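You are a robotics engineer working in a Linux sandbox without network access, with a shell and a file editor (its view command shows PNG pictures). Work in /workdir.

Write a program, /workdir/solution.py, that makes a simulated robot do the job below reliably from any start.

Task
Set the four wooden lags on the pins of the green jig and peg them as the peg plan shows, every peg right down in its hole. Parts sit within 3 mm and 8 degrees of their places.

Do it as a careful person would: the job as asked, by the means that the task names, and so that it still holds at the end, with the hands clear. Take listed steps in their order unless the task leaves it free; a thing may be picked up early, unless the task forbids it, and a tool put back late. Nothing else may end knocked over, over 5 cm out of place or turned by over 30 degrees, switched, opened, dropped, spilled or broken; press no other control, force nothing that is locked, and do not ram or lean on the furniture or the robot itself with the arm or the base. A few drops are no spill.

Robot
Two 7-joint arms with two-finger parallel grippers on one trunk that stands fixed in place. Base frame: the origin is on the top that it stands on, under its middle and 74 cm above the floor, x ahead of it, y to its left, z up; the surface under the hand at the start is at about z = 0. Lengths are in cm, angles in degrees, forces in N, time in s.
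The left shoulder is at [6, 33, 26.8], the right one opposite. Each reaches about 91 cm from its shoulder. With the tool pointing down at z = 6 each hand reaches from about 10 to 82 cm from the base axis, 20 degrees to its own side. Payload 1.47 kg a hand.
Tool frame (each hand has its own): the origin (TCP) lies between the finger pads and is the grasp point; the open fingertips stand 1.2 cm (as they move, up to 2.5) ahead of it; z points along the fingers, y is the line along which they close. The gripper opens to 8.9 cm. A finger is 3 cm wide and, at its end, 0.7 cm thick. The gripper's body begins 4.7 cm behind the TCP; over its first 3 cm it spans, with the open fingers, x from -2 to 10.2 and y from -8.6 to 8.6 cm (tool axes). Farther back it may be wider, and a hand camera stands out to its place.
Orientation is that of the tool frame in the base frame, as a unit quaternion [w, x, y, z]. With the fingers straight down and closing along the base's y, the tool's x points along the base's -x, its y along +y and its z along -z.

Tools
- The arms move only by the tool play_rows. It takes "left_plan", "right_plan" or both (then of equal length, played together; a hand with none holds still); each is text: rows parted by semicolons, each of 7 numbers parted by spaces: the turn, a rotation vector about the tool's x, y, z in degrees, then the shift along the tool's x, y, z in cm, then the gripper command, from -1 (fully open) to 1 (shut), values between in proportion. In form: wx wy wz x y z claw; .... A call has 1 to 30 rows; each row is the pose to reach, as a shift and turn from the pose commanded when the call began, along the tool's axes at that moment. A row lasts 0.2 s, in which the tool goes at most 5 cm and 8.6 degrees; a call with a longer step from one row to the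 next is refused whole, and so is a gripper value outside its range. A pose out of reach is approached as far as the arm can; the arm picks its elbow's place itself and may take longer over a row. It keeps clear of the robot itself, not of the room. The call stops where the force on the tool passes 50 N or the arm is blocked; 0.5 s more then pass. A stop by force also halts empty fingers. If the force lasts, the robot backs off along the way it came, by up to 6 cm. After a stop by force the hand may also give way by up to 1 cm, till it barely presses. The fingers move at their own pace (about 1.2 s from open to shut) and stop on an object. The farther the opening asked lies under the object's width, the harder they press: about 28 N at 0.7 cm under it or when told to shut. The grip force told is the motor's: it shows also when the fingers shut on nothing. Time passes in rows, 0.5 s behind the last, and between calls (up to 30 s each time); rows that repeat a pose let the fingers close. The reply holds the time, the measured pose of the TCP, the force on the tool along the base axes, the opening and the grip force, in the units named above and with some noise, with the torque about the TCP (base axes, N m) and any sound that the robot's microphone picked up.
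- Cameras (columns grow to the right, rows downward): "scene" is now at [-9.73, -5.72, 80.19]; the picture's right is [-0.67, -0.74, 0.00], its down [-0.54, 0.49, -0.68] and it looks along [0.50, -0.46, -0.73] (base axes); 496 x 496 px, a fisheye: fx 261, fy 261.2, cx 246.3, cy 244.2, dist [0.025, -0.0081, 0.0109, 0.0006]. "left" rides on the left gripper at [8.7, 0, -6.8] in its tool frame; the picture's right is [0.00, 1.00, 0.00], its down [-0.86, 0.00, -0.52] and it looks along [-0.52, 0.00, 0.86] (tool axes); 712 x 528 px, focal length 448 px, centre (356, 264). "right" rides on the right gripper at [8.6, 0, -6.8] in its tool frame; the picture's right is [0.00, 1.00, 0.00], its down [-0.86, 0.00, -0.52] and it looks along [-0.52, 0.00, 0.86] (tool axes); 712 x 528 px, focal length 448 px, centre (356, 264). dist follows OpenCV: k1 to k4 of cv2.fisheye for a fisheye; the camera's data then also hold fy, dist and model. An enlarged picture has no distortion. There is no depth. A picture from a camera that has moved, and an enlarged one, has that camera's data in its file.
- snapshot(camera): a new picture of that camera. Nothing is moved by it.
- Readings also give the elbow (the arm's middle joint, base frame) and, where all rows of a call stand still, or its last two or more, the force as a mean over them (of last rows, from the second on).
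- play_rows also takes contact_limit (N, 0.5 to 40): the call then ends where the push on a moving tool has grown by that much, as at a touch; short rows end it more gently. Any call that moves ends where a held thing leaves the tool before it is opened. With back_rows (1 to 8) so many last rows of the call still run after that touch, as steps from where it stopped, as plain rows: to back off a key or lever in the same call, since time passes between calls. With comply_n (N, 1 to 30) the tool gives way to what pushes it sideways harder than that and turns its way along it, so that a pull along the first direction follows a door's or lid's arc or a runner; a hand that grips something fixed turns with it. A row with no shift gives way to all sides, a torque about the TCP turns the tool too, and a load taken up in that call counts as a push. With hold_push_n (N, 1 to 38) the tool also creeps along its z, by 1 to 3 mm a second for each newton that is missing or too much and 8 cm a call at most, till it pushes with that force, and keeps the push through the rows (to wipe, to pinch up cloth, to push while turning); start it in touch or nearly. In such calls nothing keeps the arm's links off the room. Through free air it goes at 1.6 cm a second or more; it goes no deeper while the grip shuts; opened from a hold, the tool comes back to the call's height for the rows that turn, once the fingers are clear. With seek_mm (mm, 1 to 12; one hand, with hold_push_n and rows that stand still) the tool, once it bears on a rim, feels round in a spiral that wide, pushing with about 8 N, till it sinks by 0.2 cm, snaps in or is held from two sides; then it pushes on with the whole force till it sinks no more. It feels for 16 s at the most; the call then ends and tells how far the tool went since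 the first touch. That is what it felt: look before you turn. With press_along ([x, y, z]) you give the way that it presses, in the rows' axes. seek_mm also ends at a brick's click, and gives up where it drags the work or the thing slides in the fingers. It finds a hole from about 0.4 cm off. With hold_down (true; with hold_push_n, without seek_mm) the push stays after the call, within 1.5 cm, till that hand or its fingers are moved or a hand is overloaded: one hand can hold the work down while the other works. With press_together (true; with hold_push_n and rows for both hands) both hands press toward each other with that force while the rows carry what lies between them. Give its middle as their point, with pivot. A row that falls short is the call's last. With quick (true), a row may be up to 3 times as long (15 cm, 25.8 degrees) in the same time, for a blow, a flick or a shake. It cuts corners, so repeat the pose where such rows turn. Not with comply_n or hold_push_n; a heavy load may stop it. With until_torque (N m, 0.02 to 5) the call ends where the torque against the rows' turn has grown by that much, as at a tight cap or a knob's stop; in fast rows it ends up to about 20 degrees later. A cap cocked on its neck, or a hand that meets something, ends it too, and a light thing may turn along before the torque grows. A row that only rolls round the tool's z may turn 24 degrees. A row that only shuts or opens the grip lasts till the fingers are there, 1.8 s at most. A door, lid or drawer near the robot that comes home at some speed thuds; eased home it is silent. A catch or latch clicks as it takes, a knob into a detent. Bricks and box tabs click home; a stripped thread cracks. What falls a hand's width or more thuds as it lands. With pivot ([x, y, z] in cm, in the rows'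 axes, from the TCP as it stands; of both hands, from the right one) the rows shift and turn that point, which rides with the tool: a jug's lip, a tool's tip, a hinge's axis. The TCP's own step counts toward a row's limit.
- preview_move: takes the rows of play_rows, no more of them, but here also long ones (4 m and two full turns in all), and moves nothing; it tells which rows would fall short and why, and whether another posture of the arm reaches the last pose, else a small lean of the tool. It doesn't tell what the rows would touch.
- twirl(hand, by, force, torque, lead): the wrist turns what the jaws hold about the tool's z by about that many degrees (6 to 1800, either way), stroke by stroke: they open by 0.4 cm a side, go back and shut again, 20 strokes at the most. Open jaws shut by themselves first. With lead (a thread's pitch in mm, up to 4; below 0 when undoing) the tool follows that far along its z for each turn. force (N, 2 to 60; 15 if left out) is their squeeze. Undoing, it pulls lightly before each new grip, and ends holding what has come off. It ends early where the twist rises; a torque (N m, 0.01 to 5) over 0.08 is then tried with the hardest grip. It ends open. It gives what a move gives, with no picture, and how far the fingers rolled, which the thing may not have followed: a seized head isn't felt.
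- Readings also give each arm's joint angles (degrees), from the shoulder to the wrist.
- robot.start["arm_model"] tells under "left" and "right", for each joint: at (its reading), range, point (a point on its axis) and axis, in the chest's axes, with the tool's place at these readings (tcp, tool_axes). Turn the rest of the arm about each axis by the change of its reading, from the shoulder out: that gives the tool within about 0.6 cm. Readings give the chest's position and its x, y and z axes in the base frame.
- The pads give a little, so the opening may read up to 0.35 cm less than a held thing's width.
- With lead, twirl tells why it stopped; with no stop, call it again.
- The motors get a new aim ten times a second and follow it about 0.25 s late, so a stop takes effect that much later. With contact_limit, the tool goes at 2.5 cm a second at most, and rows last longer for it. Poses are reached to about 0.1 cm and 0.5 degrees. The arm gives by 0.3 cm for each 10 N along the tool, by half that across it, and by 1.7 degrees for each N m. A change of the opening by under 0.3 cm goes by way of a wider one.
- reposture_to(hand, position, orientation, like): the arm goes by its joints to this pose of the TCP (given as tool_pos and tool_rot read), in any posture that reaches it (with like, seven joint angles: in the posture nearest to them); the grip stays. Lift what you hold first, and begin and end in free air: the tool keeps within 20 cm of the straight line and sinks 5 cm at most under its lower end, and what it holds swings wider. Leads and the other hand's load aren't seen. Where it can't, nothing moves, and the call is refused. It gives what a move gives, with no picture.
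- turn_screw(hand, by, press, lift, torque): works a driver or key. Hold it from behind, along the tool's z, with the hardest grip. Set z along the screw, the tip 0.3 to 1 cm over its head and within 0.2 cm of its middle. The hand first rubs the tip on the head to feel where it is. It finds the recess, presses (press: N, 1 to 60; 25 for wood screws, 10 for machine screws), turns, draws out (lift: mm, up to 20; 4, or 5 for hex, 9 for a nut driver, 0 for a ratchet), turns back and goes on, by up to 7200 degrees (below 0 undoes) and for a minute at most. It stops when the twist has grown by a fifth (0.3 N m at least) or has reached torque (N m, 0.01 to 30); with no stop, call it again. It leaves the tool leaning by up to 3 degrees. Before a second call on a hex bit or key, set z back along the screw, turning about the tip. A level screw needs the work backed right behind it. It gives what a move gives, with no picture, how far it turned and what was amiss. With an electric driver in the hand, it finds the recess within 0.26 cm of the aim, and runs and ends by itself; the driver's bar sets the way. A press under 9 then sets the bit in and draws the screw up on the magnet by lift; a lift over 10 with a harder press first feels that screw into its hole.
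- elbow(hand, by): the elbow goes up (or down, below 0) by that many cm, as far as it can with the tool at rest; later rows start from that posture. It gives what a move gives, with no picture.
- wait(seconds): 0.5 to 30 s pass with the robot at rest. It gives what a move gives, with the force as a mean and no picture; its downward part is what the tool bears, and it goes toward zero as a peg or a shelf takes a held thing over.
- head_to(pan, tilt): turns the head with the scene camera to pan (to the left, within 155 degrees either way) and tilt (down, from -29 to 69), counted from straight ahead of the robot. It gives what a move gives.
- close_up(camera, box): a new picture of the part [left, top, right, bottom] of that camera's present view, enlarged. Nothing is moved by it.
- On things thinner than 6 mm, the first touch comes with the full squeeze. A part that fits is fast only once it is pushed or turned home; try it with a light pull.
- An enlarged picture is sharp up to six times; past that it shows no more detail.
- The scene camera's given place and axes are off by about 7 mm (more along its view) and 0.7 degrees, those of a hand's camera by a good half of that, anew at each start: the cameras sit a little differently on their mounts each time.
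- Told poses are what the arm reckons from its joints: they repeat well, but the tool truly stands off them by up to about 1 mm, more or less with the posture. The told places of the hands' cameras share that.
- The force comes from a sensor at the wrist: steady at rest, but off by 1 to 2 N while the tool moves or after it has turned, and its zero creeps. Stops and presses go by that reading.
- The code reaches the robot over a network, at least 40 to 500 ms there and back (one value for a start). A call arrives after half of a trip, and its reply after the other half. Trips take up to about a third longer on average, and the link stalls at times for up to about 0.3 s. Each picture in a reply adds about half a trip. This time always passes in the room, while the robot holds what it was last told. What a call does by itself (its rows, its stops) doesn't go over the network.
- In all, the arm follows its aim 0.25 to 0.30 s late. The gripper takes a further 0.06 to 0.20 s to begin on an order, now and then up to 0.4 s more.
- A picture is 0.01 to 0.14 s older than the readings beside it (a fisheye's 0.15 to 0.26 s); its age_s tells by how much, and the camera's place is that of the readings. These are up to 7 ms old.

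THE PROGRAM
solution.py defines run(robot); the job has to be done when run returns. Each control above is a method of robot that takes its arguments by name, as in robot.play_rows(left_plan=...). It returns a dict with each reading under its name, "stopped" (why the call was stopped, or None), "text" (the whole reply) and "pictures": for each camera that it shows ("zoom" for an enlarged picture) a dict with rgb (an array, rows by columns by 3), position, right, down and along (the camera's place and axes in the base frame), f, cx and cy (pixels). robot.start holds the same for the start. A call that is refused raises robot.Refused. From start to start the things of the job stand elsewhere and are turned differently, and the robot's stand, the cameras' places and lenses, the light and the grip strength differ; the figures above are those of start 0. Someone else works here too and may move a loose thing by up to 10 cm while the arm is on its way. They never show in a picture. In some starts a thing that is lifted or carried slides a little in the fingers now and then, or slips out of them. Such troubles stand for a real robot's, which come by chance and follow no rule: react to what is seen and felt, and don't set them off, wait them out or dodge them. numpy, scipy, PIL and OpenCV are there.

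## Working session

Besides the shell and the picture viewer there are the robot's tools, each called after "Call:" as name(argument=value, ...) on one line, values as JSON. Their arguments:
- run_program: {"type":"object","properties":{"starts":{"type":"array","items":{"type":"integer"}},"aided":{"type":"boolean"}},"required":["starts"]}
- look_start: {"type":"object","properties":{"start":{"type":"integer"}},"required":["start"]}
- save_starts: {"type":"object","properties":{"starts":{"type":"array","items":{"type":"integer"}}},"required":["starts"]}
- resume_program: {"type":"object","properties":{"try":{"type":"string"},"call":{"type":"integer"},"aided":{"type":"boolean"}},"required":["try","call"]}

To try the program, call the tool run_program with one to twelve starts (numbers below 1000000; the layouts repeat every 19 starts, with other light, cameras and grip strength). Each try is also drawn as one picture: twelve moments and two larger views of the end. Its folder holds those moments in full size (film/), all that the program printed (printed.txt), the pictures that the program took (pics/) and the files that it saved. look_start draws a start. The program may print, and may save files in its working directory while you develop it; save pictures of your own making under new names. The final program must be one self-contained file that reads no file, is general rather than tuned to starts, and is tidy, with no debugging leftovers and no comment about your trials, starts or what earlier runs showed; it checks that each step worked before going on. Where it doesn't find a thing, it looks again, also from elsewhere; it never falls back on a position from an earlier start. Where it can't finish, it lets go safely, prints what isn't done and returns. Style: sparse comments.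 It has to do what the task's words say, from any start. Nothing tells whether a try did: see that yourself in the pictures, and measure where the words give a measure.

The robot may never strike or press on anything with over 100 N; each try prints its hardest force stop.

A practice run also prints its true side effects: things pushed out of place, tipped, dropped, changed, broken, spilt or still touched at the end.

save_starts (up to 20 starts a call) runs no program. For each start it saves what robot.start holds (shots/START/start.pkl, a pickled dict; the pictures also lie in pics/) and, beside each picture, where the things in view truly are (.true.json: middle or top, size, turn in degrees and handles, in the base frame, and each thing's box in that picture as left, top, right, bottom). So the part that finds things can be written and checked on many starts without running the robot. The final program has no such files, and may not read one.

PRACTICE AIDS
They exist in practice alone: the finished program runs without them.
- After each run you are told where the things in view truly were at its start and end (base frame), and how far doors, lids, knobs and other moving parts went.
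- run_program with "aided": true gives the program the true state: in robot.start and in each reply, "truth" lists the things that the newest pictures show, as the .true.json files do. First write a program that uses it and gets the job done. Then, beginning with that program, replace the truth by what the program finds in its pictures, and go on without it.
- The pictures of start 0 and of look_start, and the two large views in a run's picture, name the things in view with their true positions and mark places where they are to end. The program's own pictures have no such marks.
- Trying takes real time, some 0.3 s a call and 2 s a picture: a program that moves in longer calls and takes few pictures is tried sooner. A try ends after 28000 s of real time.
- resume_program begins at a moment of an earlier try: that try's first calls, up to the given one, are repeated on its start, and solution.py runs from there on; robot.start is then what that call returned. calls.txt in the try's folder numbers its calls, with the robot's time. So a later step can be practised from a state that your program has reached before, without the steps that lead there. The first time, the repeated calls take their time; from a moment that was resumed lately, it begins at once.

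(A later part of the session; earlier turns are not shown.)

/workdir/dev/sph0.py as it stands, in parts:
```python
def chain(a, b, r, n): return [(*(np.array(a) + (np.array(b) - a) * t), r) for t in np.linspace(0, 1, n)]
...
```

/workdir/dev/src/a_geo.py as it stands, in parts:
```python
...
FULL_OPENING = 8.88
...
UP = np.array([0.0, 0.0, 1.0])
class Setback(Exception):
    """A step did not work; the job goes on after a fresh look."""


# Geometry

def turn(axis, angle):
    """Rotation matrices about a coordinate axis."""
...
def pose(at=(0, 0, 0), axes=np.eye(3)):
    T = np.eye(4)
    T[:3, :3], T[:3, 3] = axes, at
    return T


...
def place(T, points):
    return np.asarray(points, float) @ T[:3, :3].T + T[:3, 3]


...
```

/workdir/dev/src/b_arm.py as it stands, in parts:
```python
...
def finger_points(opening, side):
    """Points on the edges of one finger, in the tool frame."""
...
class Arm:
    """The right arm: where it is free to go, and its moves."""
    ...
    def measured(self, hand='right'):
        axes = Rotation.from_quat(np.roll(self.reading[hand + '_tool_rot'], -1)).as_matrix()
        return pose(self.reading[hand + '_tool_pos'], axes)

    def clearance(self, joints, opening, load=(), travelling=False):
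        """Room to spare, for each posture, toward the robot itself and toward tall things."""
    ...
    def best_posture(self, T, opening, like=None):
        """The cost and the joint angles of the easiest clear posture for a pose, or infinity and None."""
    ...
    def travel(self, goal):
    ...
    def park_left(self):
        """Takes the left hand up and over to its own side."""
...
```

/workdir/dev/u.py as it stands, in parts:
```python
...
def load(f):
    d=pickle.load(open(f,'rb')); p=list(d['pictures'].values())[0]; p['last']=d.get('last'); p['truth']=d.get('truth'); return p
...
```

```bash
cd /workdir && cat dev/src/b_arm.py
```

```text
# The robot

LINK_BALLS = [
    [(0, 0, -8, 4.6), (0, -1, -3, 4.8), (0, -1.5, 0, 4.9), (0, 2, 0, 4.9)],
    [(0, 6, 0, 5.0), (0, 7, 5, 5.0), (0, 7, 10, 4.8), (0, 4, 13, 4.8), (0, 0, 13, 4.6), (0, 0, 18, 4.5)],
    [(0, 0, -6.3, 4.5), (2.5, 1, -2.8, 4.6), (5.25, 2, 0, 4.6), (5.25, -3, 0, 4.6)],
    [(0, -7.5, 0, 4.6), (-4, -7.5, 3.5, 4.2), (-7.75, -6.5, 7.5, 4.4), (-7.75, -1, 10, 4.6), (-7.75, 0, 14, 4.3)],
    [(0, 0, -16, 4.3), (0, -1.5, -11.5, 4.3), (0, -4.5, -6, 3.8), (0, -4.5, 0, 4.0)],
    [(0, 0.5, 0, 4.0), (-4, 0, 0, 4.0), (-7.6, 0, -1, 4.4), (-7.6, 0, 3, 4.2), (-7.6, 0, 7, 4.2)]]
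POLE_BALLS = np.vstack([[(0, 0, 2, 4.6), (3, 0, 10, 3.4), (-2, 0, 10, 3.4), (-14, 0, 78, 9)],
                        np.linspace((-1, 0, 12, 2.2), (-16, 0, 75, 2.2), 16)])


def finger_points(opening, side):
    """Points on the edges of one finger, in the tool frame."""
    pad = side * opening / 2
    faces = [pad, pad + side * 0.8]
    return np.vstack([grid(np.linspace(-1.25, 1.25, 6), faces, [2.5]),
                      grid([-1.5, 1.5], faces, [2.25, 1.6, 1, 0.3, -1.6]),
                      grid([-1.5, 0, 1.5], [pad + side * 1.6], [0.3]),
                      grid([-1.5, 1.5], [pad + side * 2.3], [-1.8])])


def hand_balls(opening):
    knuckle = 5.0 + 0.39 * opening
    edges = [finger_points(opening, 1), finger_points(opening, -1),
             grid([-0.8, 0.8], [-knuckle, knuckle], [-4, -6]), grid([-2, 2], [-5.2, -2, 2, 5.2], [-4.7]),
             grid([-5.6], [-1.7, 0, 1.7], [-7.5, -10, -12.3]), grid([-2.5, 2.5], [-5.3, 5.3], [-9, -13])]
    return np.vstack([balls_at(np.vstack(edges)), [(8.5, 0, -6.8, 2.0), (6, 0, -9.5, 1.2), (0, 0, -12.5, 4.0)]])


class Chain:
    """Kinematics of one arm."""
    AXES = (2, 1, 2, 1, 2, 1, 2)

    def __init__(self, start, hand):
        model = start['arm_model'][hand]
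        self.signs = np.where(np.array(self.AXES) == 2, np.sign(model['axis'][0][2]), 1.0)
        self.limits = np.array(model['range'])
        points = np.array(model['point'] + [model['tcp']]) + start['chest position']
        R, self.steps = np.eye(3), [points[0]]
        for k, axis in enumerate(self.AXES):
            R = R @ turn(axis, self.signs[k] * model['at'][k])
            self.steps.append(R.T @ (points[k + 1] - points[k]))
        self.tool = pose(self.steps[7], Rotation.from_matrix(R.T @ np.array(model['tool_axes']).T).as_matrix())
        self.shoulder = points[0]

    def frames(self, joints):
        """The poses of the seven links and of the tool."""
        angles = np.asarray(joints) * self.signs
        T, frames = np.eye(4), []
        for k, axis in enumerate(self.AXES):
            step = np.broadcast_to(pose(self.steps[k]), angles.shape[:-1] + (4, 4)).copy()
            step[..., :3, :3] = turn(axis, angles[..., k])
            T = T @ step
            frames.append(T)
        return frames + [T @ self.tool]

    def postures(self, T):
        """Elbow-up postures that reach a tool pose, one for each angle of the last joint."""
        q7 = np.arange(-172, 172.1, 2.0)
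        upper, fore = self.steps[2] + self.steps[3], self.steps[4]
        flange = T @ inv(self.tool)
        R6 = flange[:3, :3] @ turn(2, -q7)
        wrist = flange[:3, 3] - R6 @ self.steps[6] - self.shoulder
        w6 = np.einsum('nji,nj->ni', R6, wrist)
        found = []
        with np.errstate(invalid='ignore'):
            bend = np.arccos(((wrist ** 2).sum(1) - upper @ upper - fore @ fore) / (2 * norm(upper) * norm(fore)))
            q4 = np.degrees(bend + np.arctan2(upper[0], upper[2]) - np.arctan2(fore[0], fore[2]))
            w4 = turn(1, -q4) @ upper + fore
            spread = np.arccos(w4[:, 2] / np.hypot(w6[:, 0], w6[:, 2]))
            for side in (1, -1):
                q6 = wrap(np.degrees(side * spread - np.arctan2(w6[:, 0], w6[:, 2])))
                w5 = np.einsum('nij,nj->ni', turn(1, q6), w6)
                q5 = wrap(np.degrees(np.arctan2(w4[:, 1], w4[:, 0]) - np.arctan2(w5[:, 1], w5[:, 0])))
                R3 = R6 @ turn(1, -q6) @ turn(2, -q5) @ turn(1, -q4)
                q1, q2, q3 = np.degrees([np.arctan2(R3[:, 1, 2], R3[:, 0, 2]), np.arccos(R3[:, 2, 2]),
                                         np.arctan2(R3[:, 2, 1], -R3[:, 2, 0])])
                found += [np.c_[q1, q2, q3, q4, q5, q6, q7], np.c_[wrap(q1 + 180), -q2, wrap(q3 + 180), q4, q5, q6, q7]]
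        q = np.vstack(found) * self.signs
        return q[self.allows(q)]

    def allows(self, q):
        inside = ((q > self.limits[:, 0] + 2.5) & (q < self.limits[:, 1] - 2.5)).all(1)
        return inside & (abs(q[:, 2]) < 80) & (abs(q[:, 4]) < 110) & (q[:, 5] > 12) & (q[:, 5] < 128)


class Arm:
    """The right arm: where it is free to go, and its moves."""

    def __init__(self, robot):
        self.robot, self.reading = robot, robot.start
        self.chain, self.left = Chain(robot.start, 'right'), Chain(robot.start, 'left')
        foot = pose(self.chain.shoulder * [1, 1, 0])
        self.column = Block(foot, (0, 0), 4.9, 22)
        self.stands = [Block(foot, (0, 0), 6.4, 7.3), self.column, Block(pose(self.left.shoulder), (0, 0), 6.4, 22)]
        self.fixed_balls = POLE_BALLS
        self.tall_things = []
        self.floor, self.far_edge = 27.0, 52.0
        self.load = np.zeros((0, 4))
        self.aim, self.claw = self.measured(), -1.0
        self.random = np.random.default_rng(0)

    @property
    def joints(self):
        return np.array(self.reading['right_joint angles'])

    @property
    def opening(self):
        return self.reading['right_opening']

    def measured(self, hand='right'):
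        axes = Rotation.from_quat(np.roll(self.reading[hand + '_tool_rot'], -1)).as_matrix()
        return pose(self.reading[hand + '_tool_pos'], axes)

    def clearance(self, joints, opening, load=(), travelling=False):
        """Room to spare, for each posture, toward the robot itself and toward tall things."""
        frames = self.chain.frames(joints)
        links = [carry(frame, balls) for frame, balls in zip(frames, LINK_BALLS)]
        hand = carry(frames[-1], hand_balls(opening))
        inner, limbs = np.concatenate(links[:2], 1), np.concatenate(links[1:], 1)
        outer = np.concatenate([links[4][:, 2:], links[5], hand], 1)
        whole = np.concatenate([limbs, hand], 1)
        gaps = [block_gap(outer, self.stands) - BODY_MARGIN, ball_gap(outer, inner) - BODY_MARGIN,
                ball_gap(whole, self.near_balls(whole)) - BODY_MARGIN, block_gap(whole, self.tall_things) - 1,
                lowest(limbs) - 8, self.far_edge - (whole[..., 0] + whole[..., 3]).max(1)]
        if travelling:
            gaps.append(lowest(hand) - self.floor)
        if len(load):
            held = carry(frames[-1], load)
            gaps += [block_gap(held, [self.column] + self.tall_things) - 1, lowest(held) - self.floor,
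                     ball_gap(held, self.fixed_balls) - 1, ball_gap(held, inner) - 1]
        return np.min(gaps, axis=0)

    def near_balls(self, balls):
        low, high = balls[..., :3].min((0, 1)), balls[..., :3].max((0, 1))
        centres = self.fixed_balls[:, :3]
        away = norm(centres - np.clip(centres, low, high), axis=1) - self.fixed_balls[:, 3]
        return self.fixed_balls[away <= max(9, away.min())]

    def best_posture(self, T, opening, like=None):
        """The cost and the joint angles of the easiest clear posture for a pose, or infinity and None."""
        q = self.chain.postures(T)
        cost = (abs(q[:, 2]) / 60 + np.maximum(q[:, 3] - 168, 0) / 8 + np.maximum(abs(q[:, 6]) - 160, 0) / 12
                + np.maximum(abs(q[:, 1]) - 55, 0) / 20 + np.maximum(30 - q[:, 5], 0) / 15)
        if like is not None:
            cost = cost + abs(q - like).max(1, initial=0) / 15
        order = np.argsort(cost)
        for batch in (order[:3], order[3::2]):
            if len(batch):
                room = self.clearance(q[batch], opening)
                total = np.where(room > 0, cost[batch] + 2 * np.maximum(1.2 - room, 0), np.inf)
                if np.isfinite(total.min()):
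                    return total.min(), q[batch][total.argmin()]
        return np.inf, None

    def route(self, goal):
        """Postures that lead to the goal by clear, straight joint moves."""
        ends = np.array([self.joints, goal])
        slack = np.minimum(self.clearance(ends, self.opening, self.load, True) - 0.1, 0)

        def clear(q):
            nearness = np.clip(1.3 - abs(q[:, None] - ends).max(2) / 20, 0, 1)
            return self.clearance(q, self.opening, self.load, True) >= (slack * nearness).min(1)

        def passable(a, b):
            line = np.linspace(a, b, int(abs(a - b).max() / 2.5) + 3)
            return clear(line[1::5]).all() and clear(line).all()

        if passable(*ends):
            return [goal]
        nodes = list(ends)
        for q, (out, rise) in itertools.product(ends, [(0, 3), (3, 1), (3, 6), (0, 12), (6, 14)]):
            T = self.chain.frames(q)[-1]
            outward = unit((T[:3, 3] - self.chain.shoulder) * [1, 1, 0])
            _, raised = self.best_posture(pose(out * outward + rise * UP) @ T, self.opening, q)
            nodes += [] if raised is None else [raised]
        pairs = np.array(nodes)[self.random.integers(len(nodes), size=(2, 300))]
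        share = np.clip(self.random.random((300, 1)) + self.random.normal(0, 0.2, (300, 7)), 0, 1)
        extra = pairs[0] + share * (pairs[1] - pairs[0]) + self.random.normal(0, 8, (300, 7))
        extra = extra[self.chain.allows(extra)]
        nodes = np.vstack([nodes, extra[clear(extra)][:50]])
        steps = nodes[:, None] - nodes
        costs = abs(steps).max(2) + 0.4 * norm(steps, axis=2) + 35
        checked = set()
        for _ in range(600):
            length, before = dijkstra(costs, indices=0, return_predecessors=True)
            if np.isinf(length[1]):
                break
            path = [1]
            while path[0]:
                path.insert(0, before[path[0]])
            for a, b in zip(path, path[1:]):
                if (a, b) not in checked and not passable(nodes[a], nodes[b]):
                    costs[a, b] = costs[b, a] = np.inf
                    break
                checked.add((a, b))
            else:
                return nodes[path[1:]]
        raise Setback('found no clear way')

    def travel(self, goal):
        for q in self.route(goal):
            T = self.chain.frames(q)[-1]
            quaternion = np.roll(Rotation.from_matrix(T[:3, :3]).as_quat(), 1)
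            try:
                self.reading = self.robot.reposture_to(hand='right', position=T[:3, 3].tolist(),
                                                       orientation=quaternion.tolist(), like=q.tolist())
            except self.robot.Refused as refusal:
                raise Setback(f'a move was refused: {refusal}') from refusal
            self.arrive(T)

    def arrive(self, T, may_stop=False):
        """Notes the pose now commanded and checks that the move and the load came through."""
        off = untwist(inv(T) @ self.measured())
        astray = norm(off[:3]) > 0.5 or norm(off[3:]) > 2
        self.aim = self.measured() if astray else T
        if len(self.load) and self.opening < 0.5:
            raise Setback('the part slipped out of the fingers')
        if (astray or self.reading['stopped']) and not may_stop:
            raise Setback(f"a move fell short: {self.reading['stopped']}")

    @staticmethod
    def rows(start, poses, claw, step=3.0, rest=0):
        lines, last = [], np.zeros(6)
        for T in poses:
            v = untwist(inv(start) @ T)
            count = int(max(norm(v[:3] - last[:3]) / step, norm(v[3:] - last[3:]) / 6)) + 1
            lines += list(np.linspace(last, v, count + 1)[1:])
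            last = v
        return ';'.join(' '.join(f'{x:.3f}' for x in (*v[3:], *v[:3], claw)) for v in lines + [last] * rest)

    def reaches(self, *poses):
        text = self.robot.preview_move(right_plan=self.rows(self.aim, poses, self.claw))['text']
        return 'fall short' not in text

    def glide(self, *poses, step=2.0):
        self.reading = self.robot.play_rows(right_plan=self.rows(self.aim, poses, self.claw, step))
        self.arrive(poses[-1])

    def feel(self, T, force):
        """Goes straight toward a pose till something pushes back; returns how much of the way is left."""
        way = T[:3, 3] - self.aim[:3, 3]
        plan = self.rows(self.aim, [T], self.claw, max(0.25, norm(way) / 12))
        self.reading = self.robot.play_rows(right_plan=plan, contact_limit=force)
        left = (T[:3, 3] - self.measured()[:3, 3]) @ unit(way)
        self.arrive(pose(-left * unit(way)) @ T if self.reading['stopped'] else T, may_stop=True)
        return left

    def set_opening(self, width):
        self.claw = float(np.clip(1 - 2 * width / FULL_OPENING, -1, 1))
        self.reading = self.robot.play_rows(right_plan=self.rows(self.aim, [self.aim], self.claw))

    def release(self, width):
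        self.load = self.load[:0]
        self.set_opening(width)

    def over(self, T, opening, load=(), spare=0.5):
        """The pose straight above T from which the hand can travel."""
        low = lowest(carry(T, np.vstack([hand_balls(opening), *load])))
        return pose(UP * max(TRAVEL_FLOOR + spare - low, 0)) @ T

    def rise(self):
        top = self.over(self.aim, self.opening, self.load)
        if top[2, 3] - self.aim[2, 3] > 0.3:
            self.glide(top, step=1.2)

    def park_left(self):
        """Takes the left hand up and over to its own side."""
        start = self.measured('left')
        side = pose(self.left.shoulder + [27, 0, 25], start[:3, :3])
        way = [pose(UP * max(38 - start[2, 3], 1)) @ start, side]
        self.reading = self.robot.play_rows(left_plan=self.rows(start, way, -1, 4.5))
        frames = self.left.frames(self.reading['left_joint angles'])
        links = [carry(frame, balls) for frame, balls in zip(frames, LINK_BALLS)]
        self.fixed_balls = np.vstack([POLE_BALLS, *links, carry(frames[-1], [(0, 0, -7, 10.5)])])
```

```bash
cd /workdir && cat dev/u.py dev/show.py mont.py && cat dev/probe_common.py && cat dev/ba.py
```

```text
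import pickle, numpy as np, cv2, json
from PIL import Image
from scipy.spatial.transform import Rotation as Rot
np.set_printoptions(precision=3, suppress=True, linewidth=170)
def load(f):
    d=pickle.load(open(f,'rb')); p=list(d['pictures'].values())[0]; p['last']=d.get('last'); p['truth']=d.get('truth'); return p
def Rc(p): return np.array([p['right'],p['down'],p['along']]).T
def proj(p,X):
    c=(np.asarray(X,float)-p['position'])@Rc(p)
    return np.stack([p['cx']+p['f']*c[...,0]/c[...,2],p['cy']+p['f']*c[...,1]/c[...,2]],-1)
def ray(p,uv):
    uv=np.asarray(uv,float)
    return np.stack([(uv[...,0]-p['cx'])/p['f'],(uv[...,1]-p['cy'])/p['f'],np.ones(uv.shape[:-1])],-1)@Rc(p).T
def onz(p,uv,z):
    d=ray(p,uv); return p['position']+d*((z-p['position'][2])/d[...,2:3])
def ortho(p,x0,x1,y0,y1,z,s=30):
    xs=np.arange(x1,x0,-1/s); ys=np.arange(y1,y0,-1/s)
    X,Y=np.meshgrid(xs,ys,indexing='ij')
    uv=proj(p,np.stack([X,Y,np.full_like(X,z)],-1)).astype(np.float32)
    return cv2.remap(np.asarray(p['rgb']),uv[...,0],uv[...,1],cv2.INTER_CUBIC)
def tri(obs):
    A=np.zeros((3,3));b=np.zeros(3)
    for p,uv in obs:
        d=ray(p,uv);d/=np.linalg.norm(d);M=np.eye(3)-np.outer(d,d);A+=M;b+=M@p['position']
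    return np.linalg.solve(A,b)
import sys; sys.path.insert(0,'/workdir/dev')
from u import *
d=sys.argv[1]; cols=int(sys.argv[2]); sc=float(sys.argv[3])
ims=[cv2.resize(load(f'{d}/{k}.pkl')['rgb'],(712,528)) for k in sys.argv[4:]]
while len(ims)%cols: ims.append(ims[0]*0)
M=np.vstack([np.hstack(ims[i:i+cols]) for i in range(0,len(ims),cols)])
Image.fromarray(cv2.resize(M,None,fx=sc,fy=sc,interpolation=cv2.INTER_AREA)).save('/workdir/v/a.png')
import sys
from PIL import Image
def mont(files,cols,out,scale=1):
    ims=[Image.open(f).convert('RGB') for f in files]
    w=max(i.width for i in ims);h=max(i.height for i in ims)
    w=int(w*scale);h=int(h*scale)
    rows=(len(ims)+cols-1)//cols
    M=Image.new('RGB',(w*cols,h*rows))
    for k,i in enumerate(ims):
        M.paste(i.resize((int(i.width*scale),int(i.height*scale)),Image.LANCZOS),((k%cols)*w,(k//cols)*h))
    M.save(out)
if __name__=='__main__':
    mont(sys.argv[4:],int(sys.argv[2]),sys.argv[1],float(sys.argv[3]))
def tools(robot):
    b = B(robot); K={h:Kin(robot.start,h) for h in ('left','right')}
    def rp(h,p,R,flip=False,j3=0):
        q=K[h].ik(np.array(p,float),R,np.arange(-172,173,1.0))
        q=q[(q[:,5]<0)==flip]
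        if not len(q): print('noik'); return
        q=q[np.argmin(abs(q[:,2]-j3))]
        try:
            o=robot.reposture_to(hand=h,position=list(map(float,p)),orientation=list(map(float,np.roll(Rot.from_matrix(R).as_quat(),1))),like=list(map(float,q)))
        except robot.Refused as e:
            print('REFUSED',e,q.round()); return
        b.last=o
        print('rp',h,np.round(p,2),q.round(1),o[h+'_joint angles'],o['stopped'],'t',o['time'])
        return o
    def cam(c,hd,a=31):
        R=down(hd,a); return np.array(c)-R@[8.7,0,-6.8],R
    def grip(top,hd,a=40,dip=1.5):
        R=down(hd,a); f=np.array([np.cos(np.radians(hd)),np.sin(np.radians(hd)),0])
        return np.array(top)-[0,0,dip]-0.2*f-R@[-1.5,0,2.5],R
    return b,K,rp,cam,grip
import sys; sys.path.insert(0,'dev')
from u import *
from scipy.optimize import least_squares
from scipy.ndimage import map_coordinates, gaussian_filter, gaussian_filter1d
run=sys.argv[1]
P0=[load(f'{run}/{k}.pkl') for k in 'j0 j1 j2 j3 j4 j5 j6 p0 p1 p3'.split()]
for p in P0: p['cx']-=.5;p['cy']-=.5
def corr(p,d):
    q=dict(p); R=Rc(p); U,_,V=np.linalg.svd(R); R=U@V; q['position']=p['position']+R@d[:3]; R=R@Rot.from_rotvec(d[3:6]/57.3).as_matrix()
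    q['right'],q['down'],q['along']=R.T; q['f']=p['f']*(1+d[6]/100); return q
def samp(im,uv): return map_coordinates(im,[uv[...,1],uv[...,0]],order=1,mode='nearest')
def vis(p,X,m=14):
    u,v=proj(p,X); op=p['last']['right_opening']
    return m<u<712-m and m<v<528-m and (v<322 or (op>8 and 215<u<495))
def blob(p,X,h):
    g=np.arange(-h,h,.02); G=X+np.stack([*np.meshgrid(g,g),np.zeros((len(g),)*2)],-1)
    a=samp(p['rgb'][...,0].astype(float),proj(p,G)); lo,hi=np.percentile(a,[30,98])
    m=(a>(lo+hi)/2).astype(np.uint8); n,l,st,c=cv2.connectedComponentsWithStats(m)
    k=[i for i in range(1,n) if st[i,0]>0 and st[i,1]>0 and st[i,0]+st[i,2]<len(g) and st[i,1]+st[i,3]<len(g) and st[i,4]>300]
    if not k: return None,0
    k=max(k,key=lambda i:st[i,4]); return proj(p,G[l==k].mean(0)),st[k,4]*4e-4
def circ(p,X,r,sg):
    im=p['rgb'][...,1].astype(float); t=np.linspace(0,6.283,40,endpoint=False); N=np.stack([np.cos(t),np.sin(t),0*t],1)
    g=np.arange(-.4,.41,.03); O=X+np.stack([*np.meshgrid(g,g),np.zeros((len(g),)*2)],-1).reshape(-1,1,3)
    s=np.tanh(sg*(samp(im,proj(p,O+N*(r+.04)))-samp(im,proj(p,O+N*(r-.04))))/20).mean(1); X=O[s.argmax(),0].copy()
    if s.max()<.6: return None,0
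    for it in range(3):
        rr=r+np.arange(-.12,.121,.005); a=samp(im,proj(p,X+N[:,None]*rr[:,None])); d=sg*gaussian_filter1d(a,5,order=1,axis=1); e=rr[d.argmax(1)]
        x=least_squares(lambda v:N[:,:2]@v[:2]+v[2]-e,[0,0,r],loss='cauchy',f_scale=.012).x; X[:2]+=x[:2]; r=x[2]
    return proj(p,X),r
def corner(p,X,sx,sy,ch,lx=2.,ly=.8):
    im=p['rgb'].astype(float)@ch; X=X.copy()
    for it,w in enumerate((.45,.15,.15)):
      for ax,s,so,L in ((0,sx,sy,ly),(1,sy,sx,lx)):
        n=np.eye(3)[ax]*s; t=-np.eye(3)[1-ax]*so; rr=np.arange(-w,w,.005)
        a=samp(im,proj(p,X+np.linspace(.2,L,12)[:,None,None]*t+rr[:,None]*n)); e=rr[(-gaussian_filter1d(a,6,order=1,axis=1)).argmax(1)]; X+=n*np.median(e)
    return proj(p,X),0
F=[('d%d'%i,np.array([13.6,-36.2-2.25*i,1.2]),lambda p,X:blob(p,X,1.15)) for i in range(7)]
F+=[('s',np.array([22.8+7.85*sx,-31.3+.5*sy,1.2]),lambda p,X,sx=sx,sy=sy:corner(p,X,sx,sy,[1,0,0])) for sx in(-1,1) for sy in (-1,1)]
F+=[('pin',np.array([16.5+4.2*i,y,4.0]),lambda p,X:circ(p,X,.25,-1)) for y in (-33.7,-52.3) for i in range(4)]
F+=[('rk',np.array([29,y,1.8]),lambda p,X:circ(p,X,.42,1)) for y in (-60.5,-68.5)]
T=json.load(open(f"shots/{run.split('start')[1]}/pics/000_scene.true.json"))['things']
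for t in T:
    if 'lag' in t['name'] and t['centre'][0]>15:
        a=np.radians(t['yaw']); F+=[('h%.1f'%s,np.array(t['centre'])+[s*np.cos(a),s*np.sin(a),.7],lambda p,X:circ(p,X,.41,1)) for s in (9.25,6.75,4.5,2.25,0)]
X=np.array([f[1] for f in F]); d=np.zeros(8)
for it in range(3):
    obs=[]
    for i,p in enumerate(P0):
        q=corr(p,d)
        for j,f in enumerate(F):
            if vis(q,X[j]):
                uv,r=f[2](q,X[j])
                if uv is not None: obs.append((i,j,uv,r))
    I=np.array([o[0] for o in obs]);J=np.array([o[1] for o in obs]);UV=np.array([o[2] for o in obs]); X0=X.copy()
    def res(v):
        X=v[8:].reshape(-1,3); e=np.zeros_like(UV)
        for i,p in enumerate(P0):
            uv=proj(corr(p,v[:8]),X[J[I==i]]); c=uv-[356,264]; e[I==i]=uv+c*v[7]*.01*(c**2).sum(1)[:,None]/448**2-UV[I==i]
        return np.r_[e.ravel(),.2*(X-X0).ravel(),v[6:8]*float(sys.argv[2])]
    s=least_squares(res,np.r_[d,X.ravel()],loss='soft_l1',f_scale=.5,max_nfev=40); d=s.x[:8]; X=s.x[8:].reshape(-1,3)
e=s.fun[:UV.size].reshape(-1,2); print(d,np.median(abs(e)))
for i in range(len(P0)): print(i,(I==i).sum(),np.median(e[I==i],0),e[I==i].std(0))
for j,f in enumerate(F):
    if (J==j).sum()>1: print(f[0],X[j],(J==j).sum(),'%.3f'%np.median([o[3] for o in obs if o[1]==j]),'%.2f'%np.median(np.hypot(*e[J==j].T)))
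pickle.dump(d,open(run+'/cal.pkl','wb'))
```

View /workdir/start0/pics/000_scene.png

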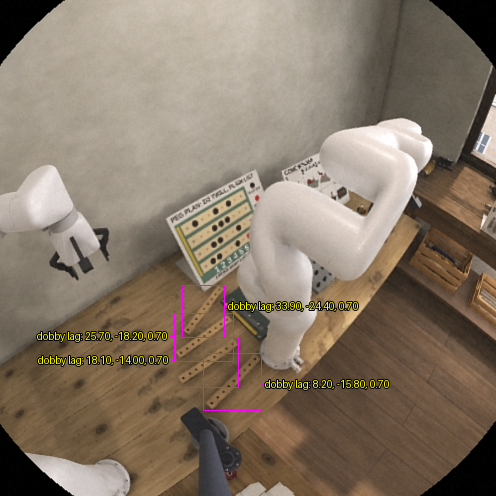

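```bash
cd /workdir && ls runs/*/ | head -120; python3 dev/show.py runs/005_start0 3 0.7 j0 j1 j2 j3 j4 j5 j6 p0 p1; cat shots/0/pics/000_scene.true.json | head -c 2500
```

```text
runs/002_start2/:
pics

runs/003_start0/:
a.pkl
b.pkl
bz.pkl
c.pkl
calls.txt
d.pkl
e.pkl
ez.pkl
f.pkl
film
film.png
g.pkl
h.pkl
pics
printed.txt
solution.py

runs/004_start0/:
back.pkl
base.pkl
calls.txt
film
film.png
g-1.0.pkl
g0.0.pkl
g0.4.pkl
g0.7.pkl
g1.0.pkl
pics
pole.pkl
printed.txt
r-1.0.pkl
r0.0.pkl
r0.4.pkl
r0.7.pkl
r1.0.pkl
side.pkl
solution.py

runs/005_start0/:
arm0.pkl
arm1.pkl
arm4.pkl
arm6.pkl
cal.pkl
calls.txt
film
film.png
j0.pkl
j1.pkl
j2.pkl
j3.pkl
j4.pkl
j5.pkl
j6.pkl
jz1.pkl
jz2.pkl
l0.pkl
lz.pkl
lz2.pkl
p0.pkl
p1.pkl
p2.pkl
p3.pkl
p3z.pkl
p4z.pkl
pics
printed.txt
solution.py

runs/005_start10/:
arm0.pkl
arm1.pkl
arm4.pkl
arm6.pkl
cal.pkl
calls.txt
film
film.png
j0.pkl
j1.pkl
j2.pkl
j3.pkl
j4.pkl
j5.pkl
j6.pkl
jz1.pkl
jz2.pkl
l0.pkl
lz.pkl
lz2.pkl
p0.pkl
p1.pkl
p2.pkl
p3.pkl
p3z.pkl
p4z.pkl
pics
printed.txt
solution.py

runs/006_start0/:
arm0.pkl
arm1.pkl
arm2.pkl
arm3.pkl
arm4.pkl
calls.txt
film
film.png
log.pkl
pics
printed.txt
sc1.pkl
sc2.pkl
sc3.pkl
{"time_s": 0.0, "things": [{"name": "dobby lag", "centre": [8.2, -15.8, 0.7], "size": [21.2, 2.6, 1.4], "yaw": -84.0, "tilt": 0, "foot_top_z": [0.0, 1.4], "box": [203, 353, 261, 410]}, {"name": "black peg", "centre": [13.0, -60.5, 2.2], "size": [1.3, 1.3, 3.3], "yaw": -90.0, "tilt": 0, "foot_top_z": [0.5, 3.8]}, {"name": "black peg", "centre": [13.0, -64.5, 2.2], "size": [1.3, 1.3, 3.3], "yaw": -90.0, "tilt": 0, "foot_top_z": [0.5, 3.8]}, {"name": "black peg", "centre": [13.0, -68.5, 2.2], "size": [1.3, 1.3, 3.3], "yaw": -90.0, "tilt": 0, "foot_top_z": [0.5, 3.8]}, {"name": "red peg", "centre": [29.0, -64.5, 2.2], "size":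 [1.3, 1.3, 3.3], "yaw": -90.0, "tilt": 0, "foot_top_z": [0.5, 3.8]}, {"name": "dobby lag", "centre": [18.1, -14.0, 0.7], "size": [21.2, 2.6, 1.4], "yaw": -93.0, "tilt": 0, "foot_top_z": [0.0, 1.4], "box": [175, 337, 238, 387]}, {"name": "black peg", "centre": [17.0, -60.5, 2.2], "size": [1.3, 1.3, 3.3], "yaw": -90.0, "tilt": 0, "foot_top_z": [0.5, 3.8]}, {"name": "black peg", "centre": [17.0, -64.5, 2.2], "size": [1.3, 1.3, 3.3], "yaw": -90.0, "tilt": 0, "foot_top_z": [0.5, 3.8]}, {"name": "black peg", "centre": [17.0, -68.5, 2.2], "size": [1.3, 1.3, 3.3], "yaw": -90.0, "tilt": 0, "foot_top_z": [0.5, 3.8]}, {"name": "dobby lag", "centre": [25.7, -18.2, 0.7], "size": [21.2, 2.6, 1.4], "yaw": -91.0, "tilt": 0, "foot_top_z": [0.0, 1.4], "box": [174, 313, 233, 361]}, {"name": "black peg", "centre": [21.0, -60.5, 2.2], "size": [1.3, 1.3, 3.3], "yaw": -90.0, "tilt": 0, "foot_top_z": [0.5, 3.8]}, {"name": "black peg", "centre": [21.0, -64.5, 2.2], "size": [1.3, 1.3, 3.3], "yaw": -90.0, "tilt": 0, "foot_top_z": [0.5, 3.8]}, {"name": "black peg", "centre": [21.0, -68.5, 2.2], "size": [1.3, 1.3, 3.3], "yaw": -90.0, "tilt": 0, "foot_top_z": [0.5, 3.8]}, {"name": "dobby lag", "centre": [33.9, -24.4, 0.7], "size": [21.2, 2.6, 1.4], "yaw": -72.0, "tilt": 0, "foot_top_z": [0.0, 1.4], "box": [182, 285, 224, 337]}, {"name": "black peg", "centre": [25.0, -60.5, 2.2], "size": [1.3, 1.3, 3.3], "yaw": -90.0, "tilt": 0, "foot_top_z": [0.5, 3.8]}, {"name": "black peg", "centre": [25.0, -64.5, 2.2], "size": [1.3, 1.3, 3.3], "yaw": -90.0, "tilt": 0, "foot_top_z": [0.5, 3.8]}]}
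```

View /workdir/v/a.png

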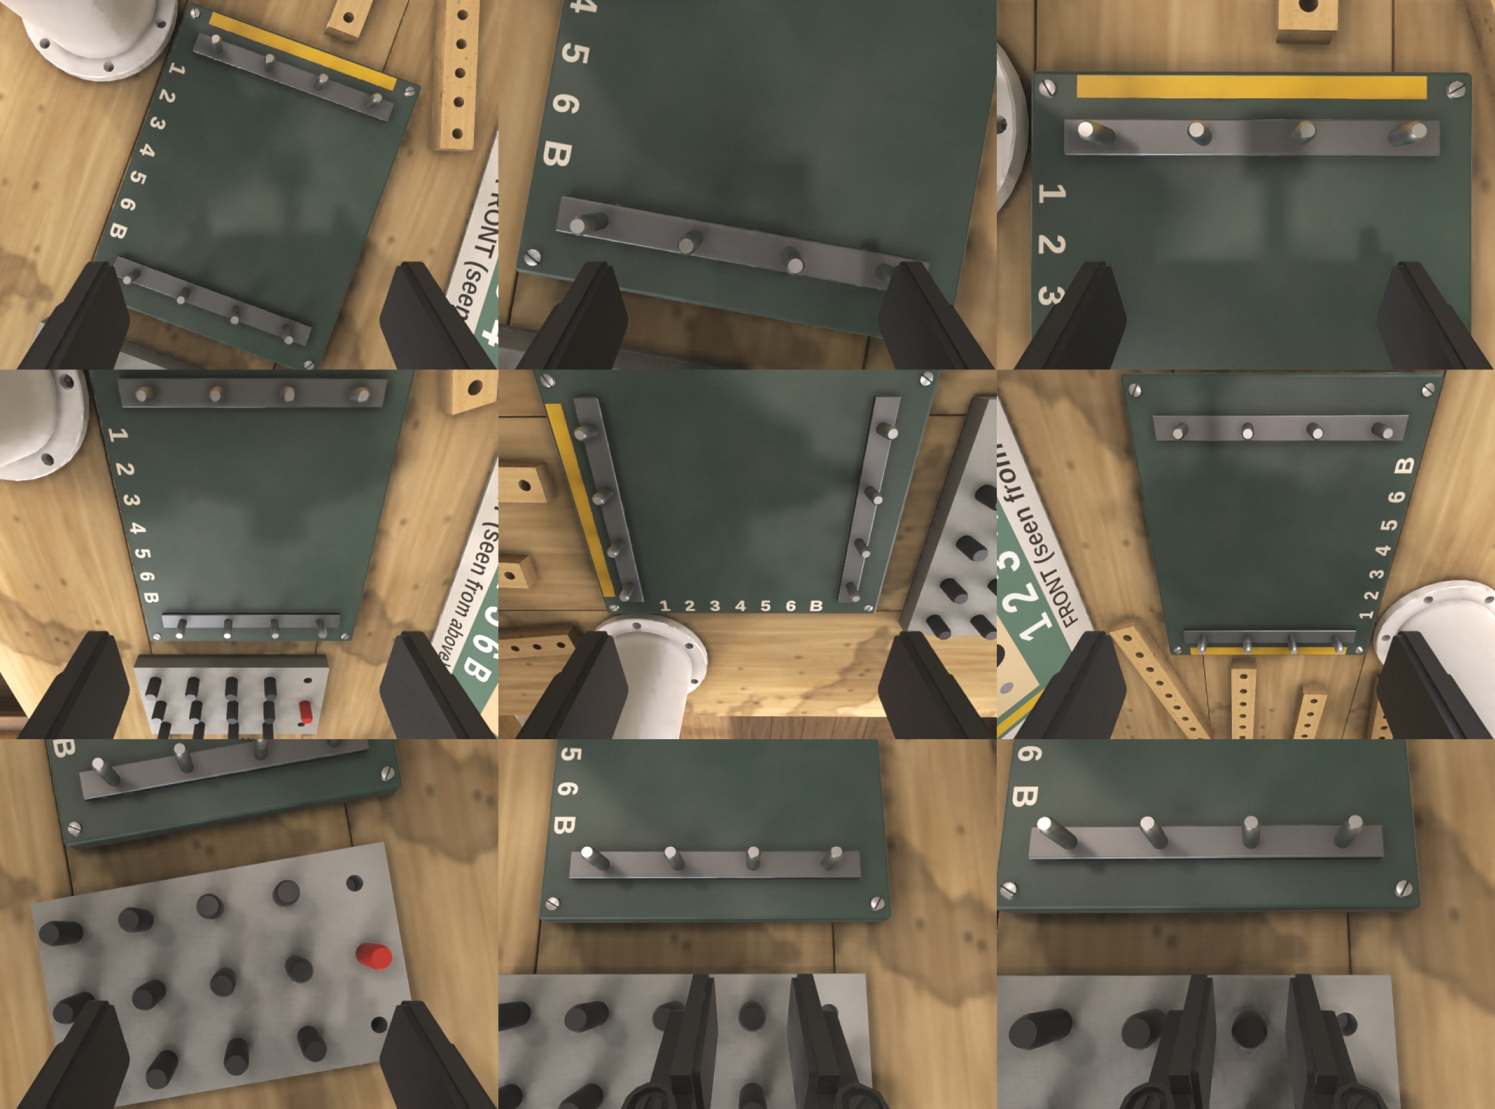

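```bash
cd /workdir && python3 - <<'E'
import sys; sys.path.insert(0,'dev')
from u import *
p=load('runs/005_start0/p3.pkl')
print({k:v for k,v in p.items() if k not in('rgb','truth','last')})
print({k:v for k,v in p['last'].items() if k not in('rgb','truth','text')})
p=load('runs/005_start0/p3z.pkl')
print({k:v for k,v in p.items() if k not in('rgb','truth','last')}, p['rgb'].shape)
E
cat runs/005_start0/pics/*right.json | head -c 600; python3 dev/show.py runs/005_start0 3 0.7 p2 p3 p3z p4z l0 lz; df -h /workdir | tail -1
```

```text
{'position': array([ 24.87, -58.95,  21.24]), 'right': array([1.   , 0.004, 0.003]), 'down': array([ 0.005, -0.988, -0.157]), 'along': array([ 0.002,  0.157, -0.988]), 'f': 447.9, 'cx': 356.0, 'cy': 264.0, 'age_s': 0.11}
{'stopped': None, 'time': 30.6, 'left_tool_pos': [46.29, -0.88, 33.39], 'left_tool_rot': [0.0, 0.001, 1.0, 0.0], 'left_wrist_force': [-0.4, -0.1, 0.3], 'left_torque': [0.02, -0.05, 0.0], 'left_opening': 8.88, 'left_finger_force': 0.1, 'left_joint angles': [30.9, 9.7, 10.4, 87.8, -1.8, 82.6, -138.8], 'left_elbow': [14.09, 27.03, 54.78], 'right_tool_pos': [25.0, -61.21, 10.3], 'right_tool_rot': [-0.243, 0.662, 0.666, 0.243], 'right_wrist_force': [0.3, 0.0, -0.1], 'right_torque': [0.0, 0.03, 0.04], 'right_opening': 1.27, 'right_finger_force': 28.1, 'right_joint angles': [-63.5, 15.8, -3.0, 121.0, 15.7, 81.4, -164.7], 'right_elbow': [11.61, -44.81, 53.6], "right joints allow a turn about the tool's z of": [350.0, -10.0], 'chest position': [-0.0, 0.0, 26.8], 'chest axes': [[1.0, 0.0, 0.0], [0.0, 1.0, 0.0], [0.0, 0.0, 1.0]], 'head pan, tilt': [-42.4, 47.2]}
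{'position': array([ 24.87, -58.95,  21.26]), 'right': array([1.   , 0.004, 0.003]), 'down': array([ 0.005, -0.988, -0.157]), 'along': array([ 0.003,  0.157, -0.988]), 'f': 1576.6, 'cx': 356.0, 'cy': -232.3, 'age_s': 0.11} (528, 712, 3)
{"position": [-1.96, -73.07, 41.86], "right": [0.002, 1.0, -0.0011], "down": [0.855, -0.0011, 0.5188], "along": [0.5188, -0.002, -0.855], "f": 447.9, "cx": 356.0, "cy": 264.0, "age_s": 0.116}{"position": [22.94, -43.04, 27.08], "right": [0.9394, 0.343, -0.0008], "down": [0.343, -0.9394, 0.0022], "along": [-0.0, -0.0023, -1.0], "f": 447.9, "cx": 356.0, "cy": 264.0, "age_s": 0.105}{"position": [22.92, -49.98, 16.1], "right": [0.9845, 0.1757, 0.0008], "down": [0.1757, -0.9844, 0.0055], "along": [0.0017, -0.0053, -1.0], "f": 447.9, "cx": 356.0, "cy": 264.0, "age_s": 0.097}{"position": [22.89, -36./dev/vda        252G  1.6G   80G   2% /
```

View /workdir/v/a.png

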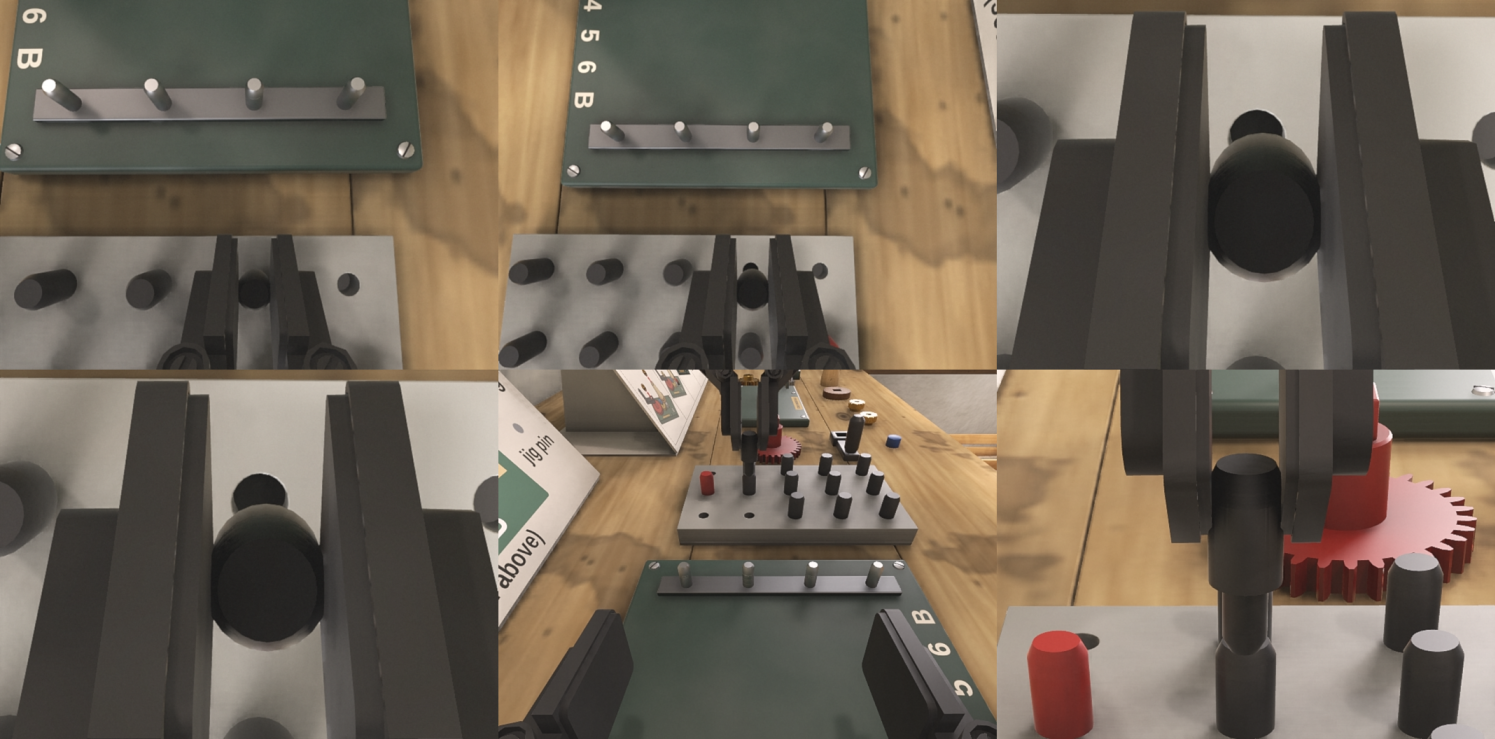

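```bash
cd /workdir && cat > dev/src/c_eye.py <<'E'
# The hand camera

class Picture:
    """One picture of the hand camera, with the part that the fingers hide marked off."""

    def __init__(self, eye, shot, opening):
        self.eye, self.rgb = eye, np.asarray(shot['rgb'], np.float32)
        axes = Rotation.from_matrix(np.array([shot['right'], shot['down'], shot['along']]).T).as_matrix()
        self.told = pose(shot['position'], axes)
        self.tool = self.told @ inv(eye.mount)
        self.focal, self.centre = shot['f'], np.array([shot['cx'], shot['cy']]) - 0.5
        self.free = np.zeros(self.rgb.shape[:2], np.uint8)
        self.free[4:-4, 4:-4] = 1
        for side in (1, -1):
            finger = finger_points(opening, side) - UP * finger_retreat(opening)
            corners = self.pixels(place(self.tool, finger))
            corners = np.vstack([corners, corners + [side * 12, -8], corners + [side * 150, 300]])
            cv2.fillConvexPoly(self.free, cv2.convexHull(corners.astype(np.int32)), 0)

    @property
    def frame(self):
        return self.told @ self.eye.correction

    def pixels(self, points, frame=None):
        local = place(inv(self.frame if frame is None else frame), points)
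        return self.centre + self.focal * local[..., :2] / np.maximum(local[..., 2:], 0.5)

    def on_level(self, pixels, z):
        flat = (np.asarray(pixels, float) - self.centre) / self.focal
        rays = np.concatenate([flat, np.ones_like(flat[..., :1])], -1) @ self.frame[:3, :3].T
        return self.frame[:3, 3] + rays * (z - self.frame[2, 3]) / np.minimum(rays[..., 2:], -0.05)

    def sees(self, points):
        return sample(self.free, self.pixels(points), order=0) > 0


def sample(image, pixels, order=1):
    values = ndimage.map_coordinates(image, pixels.reshape(-1, 2).T[::-1], order=order, mode='nearest')
    return values.reshape(pixels.shape[:-1])


class Eye:
    """The right hand's camera: its place on the hand, and where to hold it."""

    def __init__(self, robot, arm):
        self.robot, self.arm = robot, arm
        shot = robot.start['pictures']['right']
        axes = Rotation.from_matrix(np.array([shot['right'], shot['down'], shot['along']]).T).as_matrix()
        self.mount, self.correction = inv(arm.measured()) @ pose(shot['position'], axes), np.eye(4)

    def snap(self):
        return Picture(self, self.robot.snapshot(camera='right')['pictures']['right'], self.arm.opening)

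    def viewpoint(self, target, distance, heading, tilt):
        """The tool pose from which the camera looks at a point, tilted from straight down toward the heading."""
        axes = turn(2, heading - 90) @ turn(0, 180 + tilt)
        return pose(target - distance * axes[:, 2], axes) @ inv(self.mount)

    def look(self, target, distance, headings=range(0, 360, 20), tilts=(0, -15, 15)):
        """Goes to the easiest of the viewpoints, the first tilt preferred, and takes a picture."""
        options = []
        for heading, (rank, tilt) in itertools.product(headings, enumerate(tilts)):
            T = self.viewpoint(np.asarray(target, float), distance, heading, tilt)
            cost, q = self.arm.best_posture(T, self.arm.opening)
            if q is not None and self.arm.clearance(q[None], self.arm.opening, self.arm.load, True)[0] > 0:
                options.append((cost + (rank > 0) * 1.5 + abs(q - self.arm.joints).max() / 90, q))
        for _, q in sorted(options, key=lambda option: option[0])[:3]:
            try:
                self.arm.travel(q)
            except NoWay:
                continue
            return self.snap()
        raise NoWay('no viewpoint is in reach')

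E
python3 - <<'E'
import re
s=open('/workdir/dev/src/a_geo.py').read()
s=s.replace('''    """A step did not work; the job goes on after a fresh look."""
''','''    """A step did not work; the job goes on after a fresh look."""


class NoWay(Setback):
    """The arm cannot get to a place."""
''')
open('/workdir/dev/src/a_geo.py','w').write(s)
s=open('/workdir/dev/src/b_arm.py').read()
s=s.replace("raise Setback('found no clear way')","raise NoWay('found no clear way')").replace("raise Setback(f'a move was refused","raise NoWay(f'a move was refused")
s=s.replace('''def hand_balls(opening):''','''def finger_retreat(opening):
    """How far the fingertips draw back as the gripper opens."""
    return 1.3 * (opening / FULL_OPENING) ** 2.6


def hand_balls(opening):''')
open('/workdir/dev/src/b_arm.py','w').write(s)
E
cat > dev/hook.py <<'E'


# ---- development hooks (not part of the final file) ----
import pickle as _pickle, time as _time, traceback as _tb
_run = run


class _Logged:
    def __init__(self, robot):
        self._r, self.start, self.Refused = robot, robot.start, robot.Refused
        self.last, self.n, self.log, self.pics = robot.start, 0, [], 0

    def __getattr__(self, name):
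        f = getattr(self._r, name)

        def call(**kw):
            self.n += 1
            try:
                o = f(**kw)
            except self.Refused as e:
                self.log.append(dict(n=self.n, name=name, kw=kw, refused=str(e)))
                note('REFUSED', name, str(e)[:150])
                raise
            if 'right_tool_pos' in o:
                self.last = o
            e = dict(n=self.n, name=name, kw=kw, out={k: v for k, v in o.items() if k != 'pictures'})
            if o.get('pictures'):
                self.pics += 1
                p = list(o['pictures'].values())[0]
                e['shot'] = {k: v for k, v in p.items() if k != 'rgb'}
                e['pic'] = self.pics
                e['opening'] = self.last['right_opening']
                e['correction'] = _EYE[0].correction.copy() if _EYE else np.eye(4)
            self.log.append(e)
            return o
        return call


_EYE, _ROB = [], []
_eye_init = Eye.__init__


def _init(self, *a):
    _eye_init(self, *a)
    _EYE.append(self)


Eye.__init__ = _init


def note(*a):
    r = _ROB[0]
    with np.printoptions(precision=2, suppress=True, linewidth=200):
        with open('notes.txt', 'a') as f:
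            print(f"[{r.last.get('time', 0):.0f}s c{r.n} p{r.pics}]", *[f'{x:.2f}' if isinstance(x, float) else x for x in a], file=f)


def run(robot):
    r = _Logged(robot)
    _ROB.append(r)
    try:
        _run(r)
    except Exception:
        note(_tb.format_exc())
        print(_tb.format_exc()[-900:])
    finally:
        start = {k: v for k, v in robot.start.items() if k != 'pictures'}
        start['pictures'] = {c: {k: v for k, v in p.items() if k != 'rgb'} for c, p in robot.start.get('pictures', {}).items()}
        _pickle.dump(dict(start=start, log=r.log), open('log.pkl', 'wb'))
        note('END cpu', _time.process_time())
E
cat > dev/build.py <<'E'
"""python3 dev/build.py [final] [extra files...]: lines holding only a note(...) call are dropped from the final build"""
import sys, glob, re
args=sys.argv[1:]
final='final' in args
extra=[a for a in args if a!='final']
parts=[open(f).read().rstrip('\n')+'\n' for f in sorted(glob.glob('/workdir/dev/src/*.py'))]
s='\n\n'.join(parts)
open('/workdir/dev/lib.py','w').write(s+'\n\ndef note(*a):\n    if VERBOSE: print(*a)\nVERBOSE=False\n')
if final:
    s=''.join(l for l in s.splitlines(True) if not re.match(r'\s*note\(',l))
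else:
    s+=''.join('\n\n'+open(f).read() for f in extra)+open('/workdir/dev/hook.py').read()
open('/workdir/solution.py','w').write(s)
compile(s,'solution.py','exec')
print(len(s.splitlines()),'lines')
E
cat > dev/p_survey.py <<'E'
def run(robot):
    arm = Arm(robot); eye = Eye(robot, arm)
    arm.park_left()
    note('parked', arm.reading['left_joint angles'], arm.reading['left_tool_pos'], arm.reading['stopped'])
    foot = arm.chain.shoulder * [1, 1, 0]
    red = [t for t in robot.start['truth'] if t['name'] == 'red peg']
    jy = (red[0]['centre'][1] + 21.5) if red else -36
    def L(*a, **k):
        try:
            eye.look(*a, **k); note('look', a, arm.joints)
        except Setback as e:
            note('fail', a, e)
    for az in (-60, 0, 55):
        L(foot + 26 * turn(2, az)[:, 0], 44)
    az = np.degrees(np.arctan2(jy + 33, 17)) / 2 - 8
    L(foot + 40 * turn(2, az)[:, 0] + UP * 12, 42, headings=[az], tilts=(30, 20, 10))
    arm.floor = 9; arm.far_edge = 39
    L([23, jy, 1.2], 28, headings=[70, 90, 110], tilts=(0, -10))
    L([23, jy, 1.2], 22, headings=[-20, 0, 20], tilts=(-20, -30))
    L([23, jy, 1.2], 28, headings=[-70, -90, -110], tilts=(0, -10))
    L([21, jy - 21.5, 1.8], 24)
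E
python3 dev/build.py dev/p_survey.py; python3 - <<'E'
import pickle
s=pickle.load(open('/workdir/shots/0/start.pkl','rb')); print(s.keys())
E
```

```text
587 lines
dict_keys(['stopped', 'text', 'time', 'left_tool_pos', 'left_tool_rot', 'left_wrist_force', 'left_torque', 'left_opening', 'left_finger_force', 'left_joint angles', 'left_elbow', 'right_tool_pos', 'right_tool_rot', 'right_wrist_force', 'right_torque', 'right_opening', 'right_finger_force', 'right_joint angles', 'right_elbow', 'chest position', 'chest axes', 'head pan, tilt', 'pictures', 'arm_model'])
```

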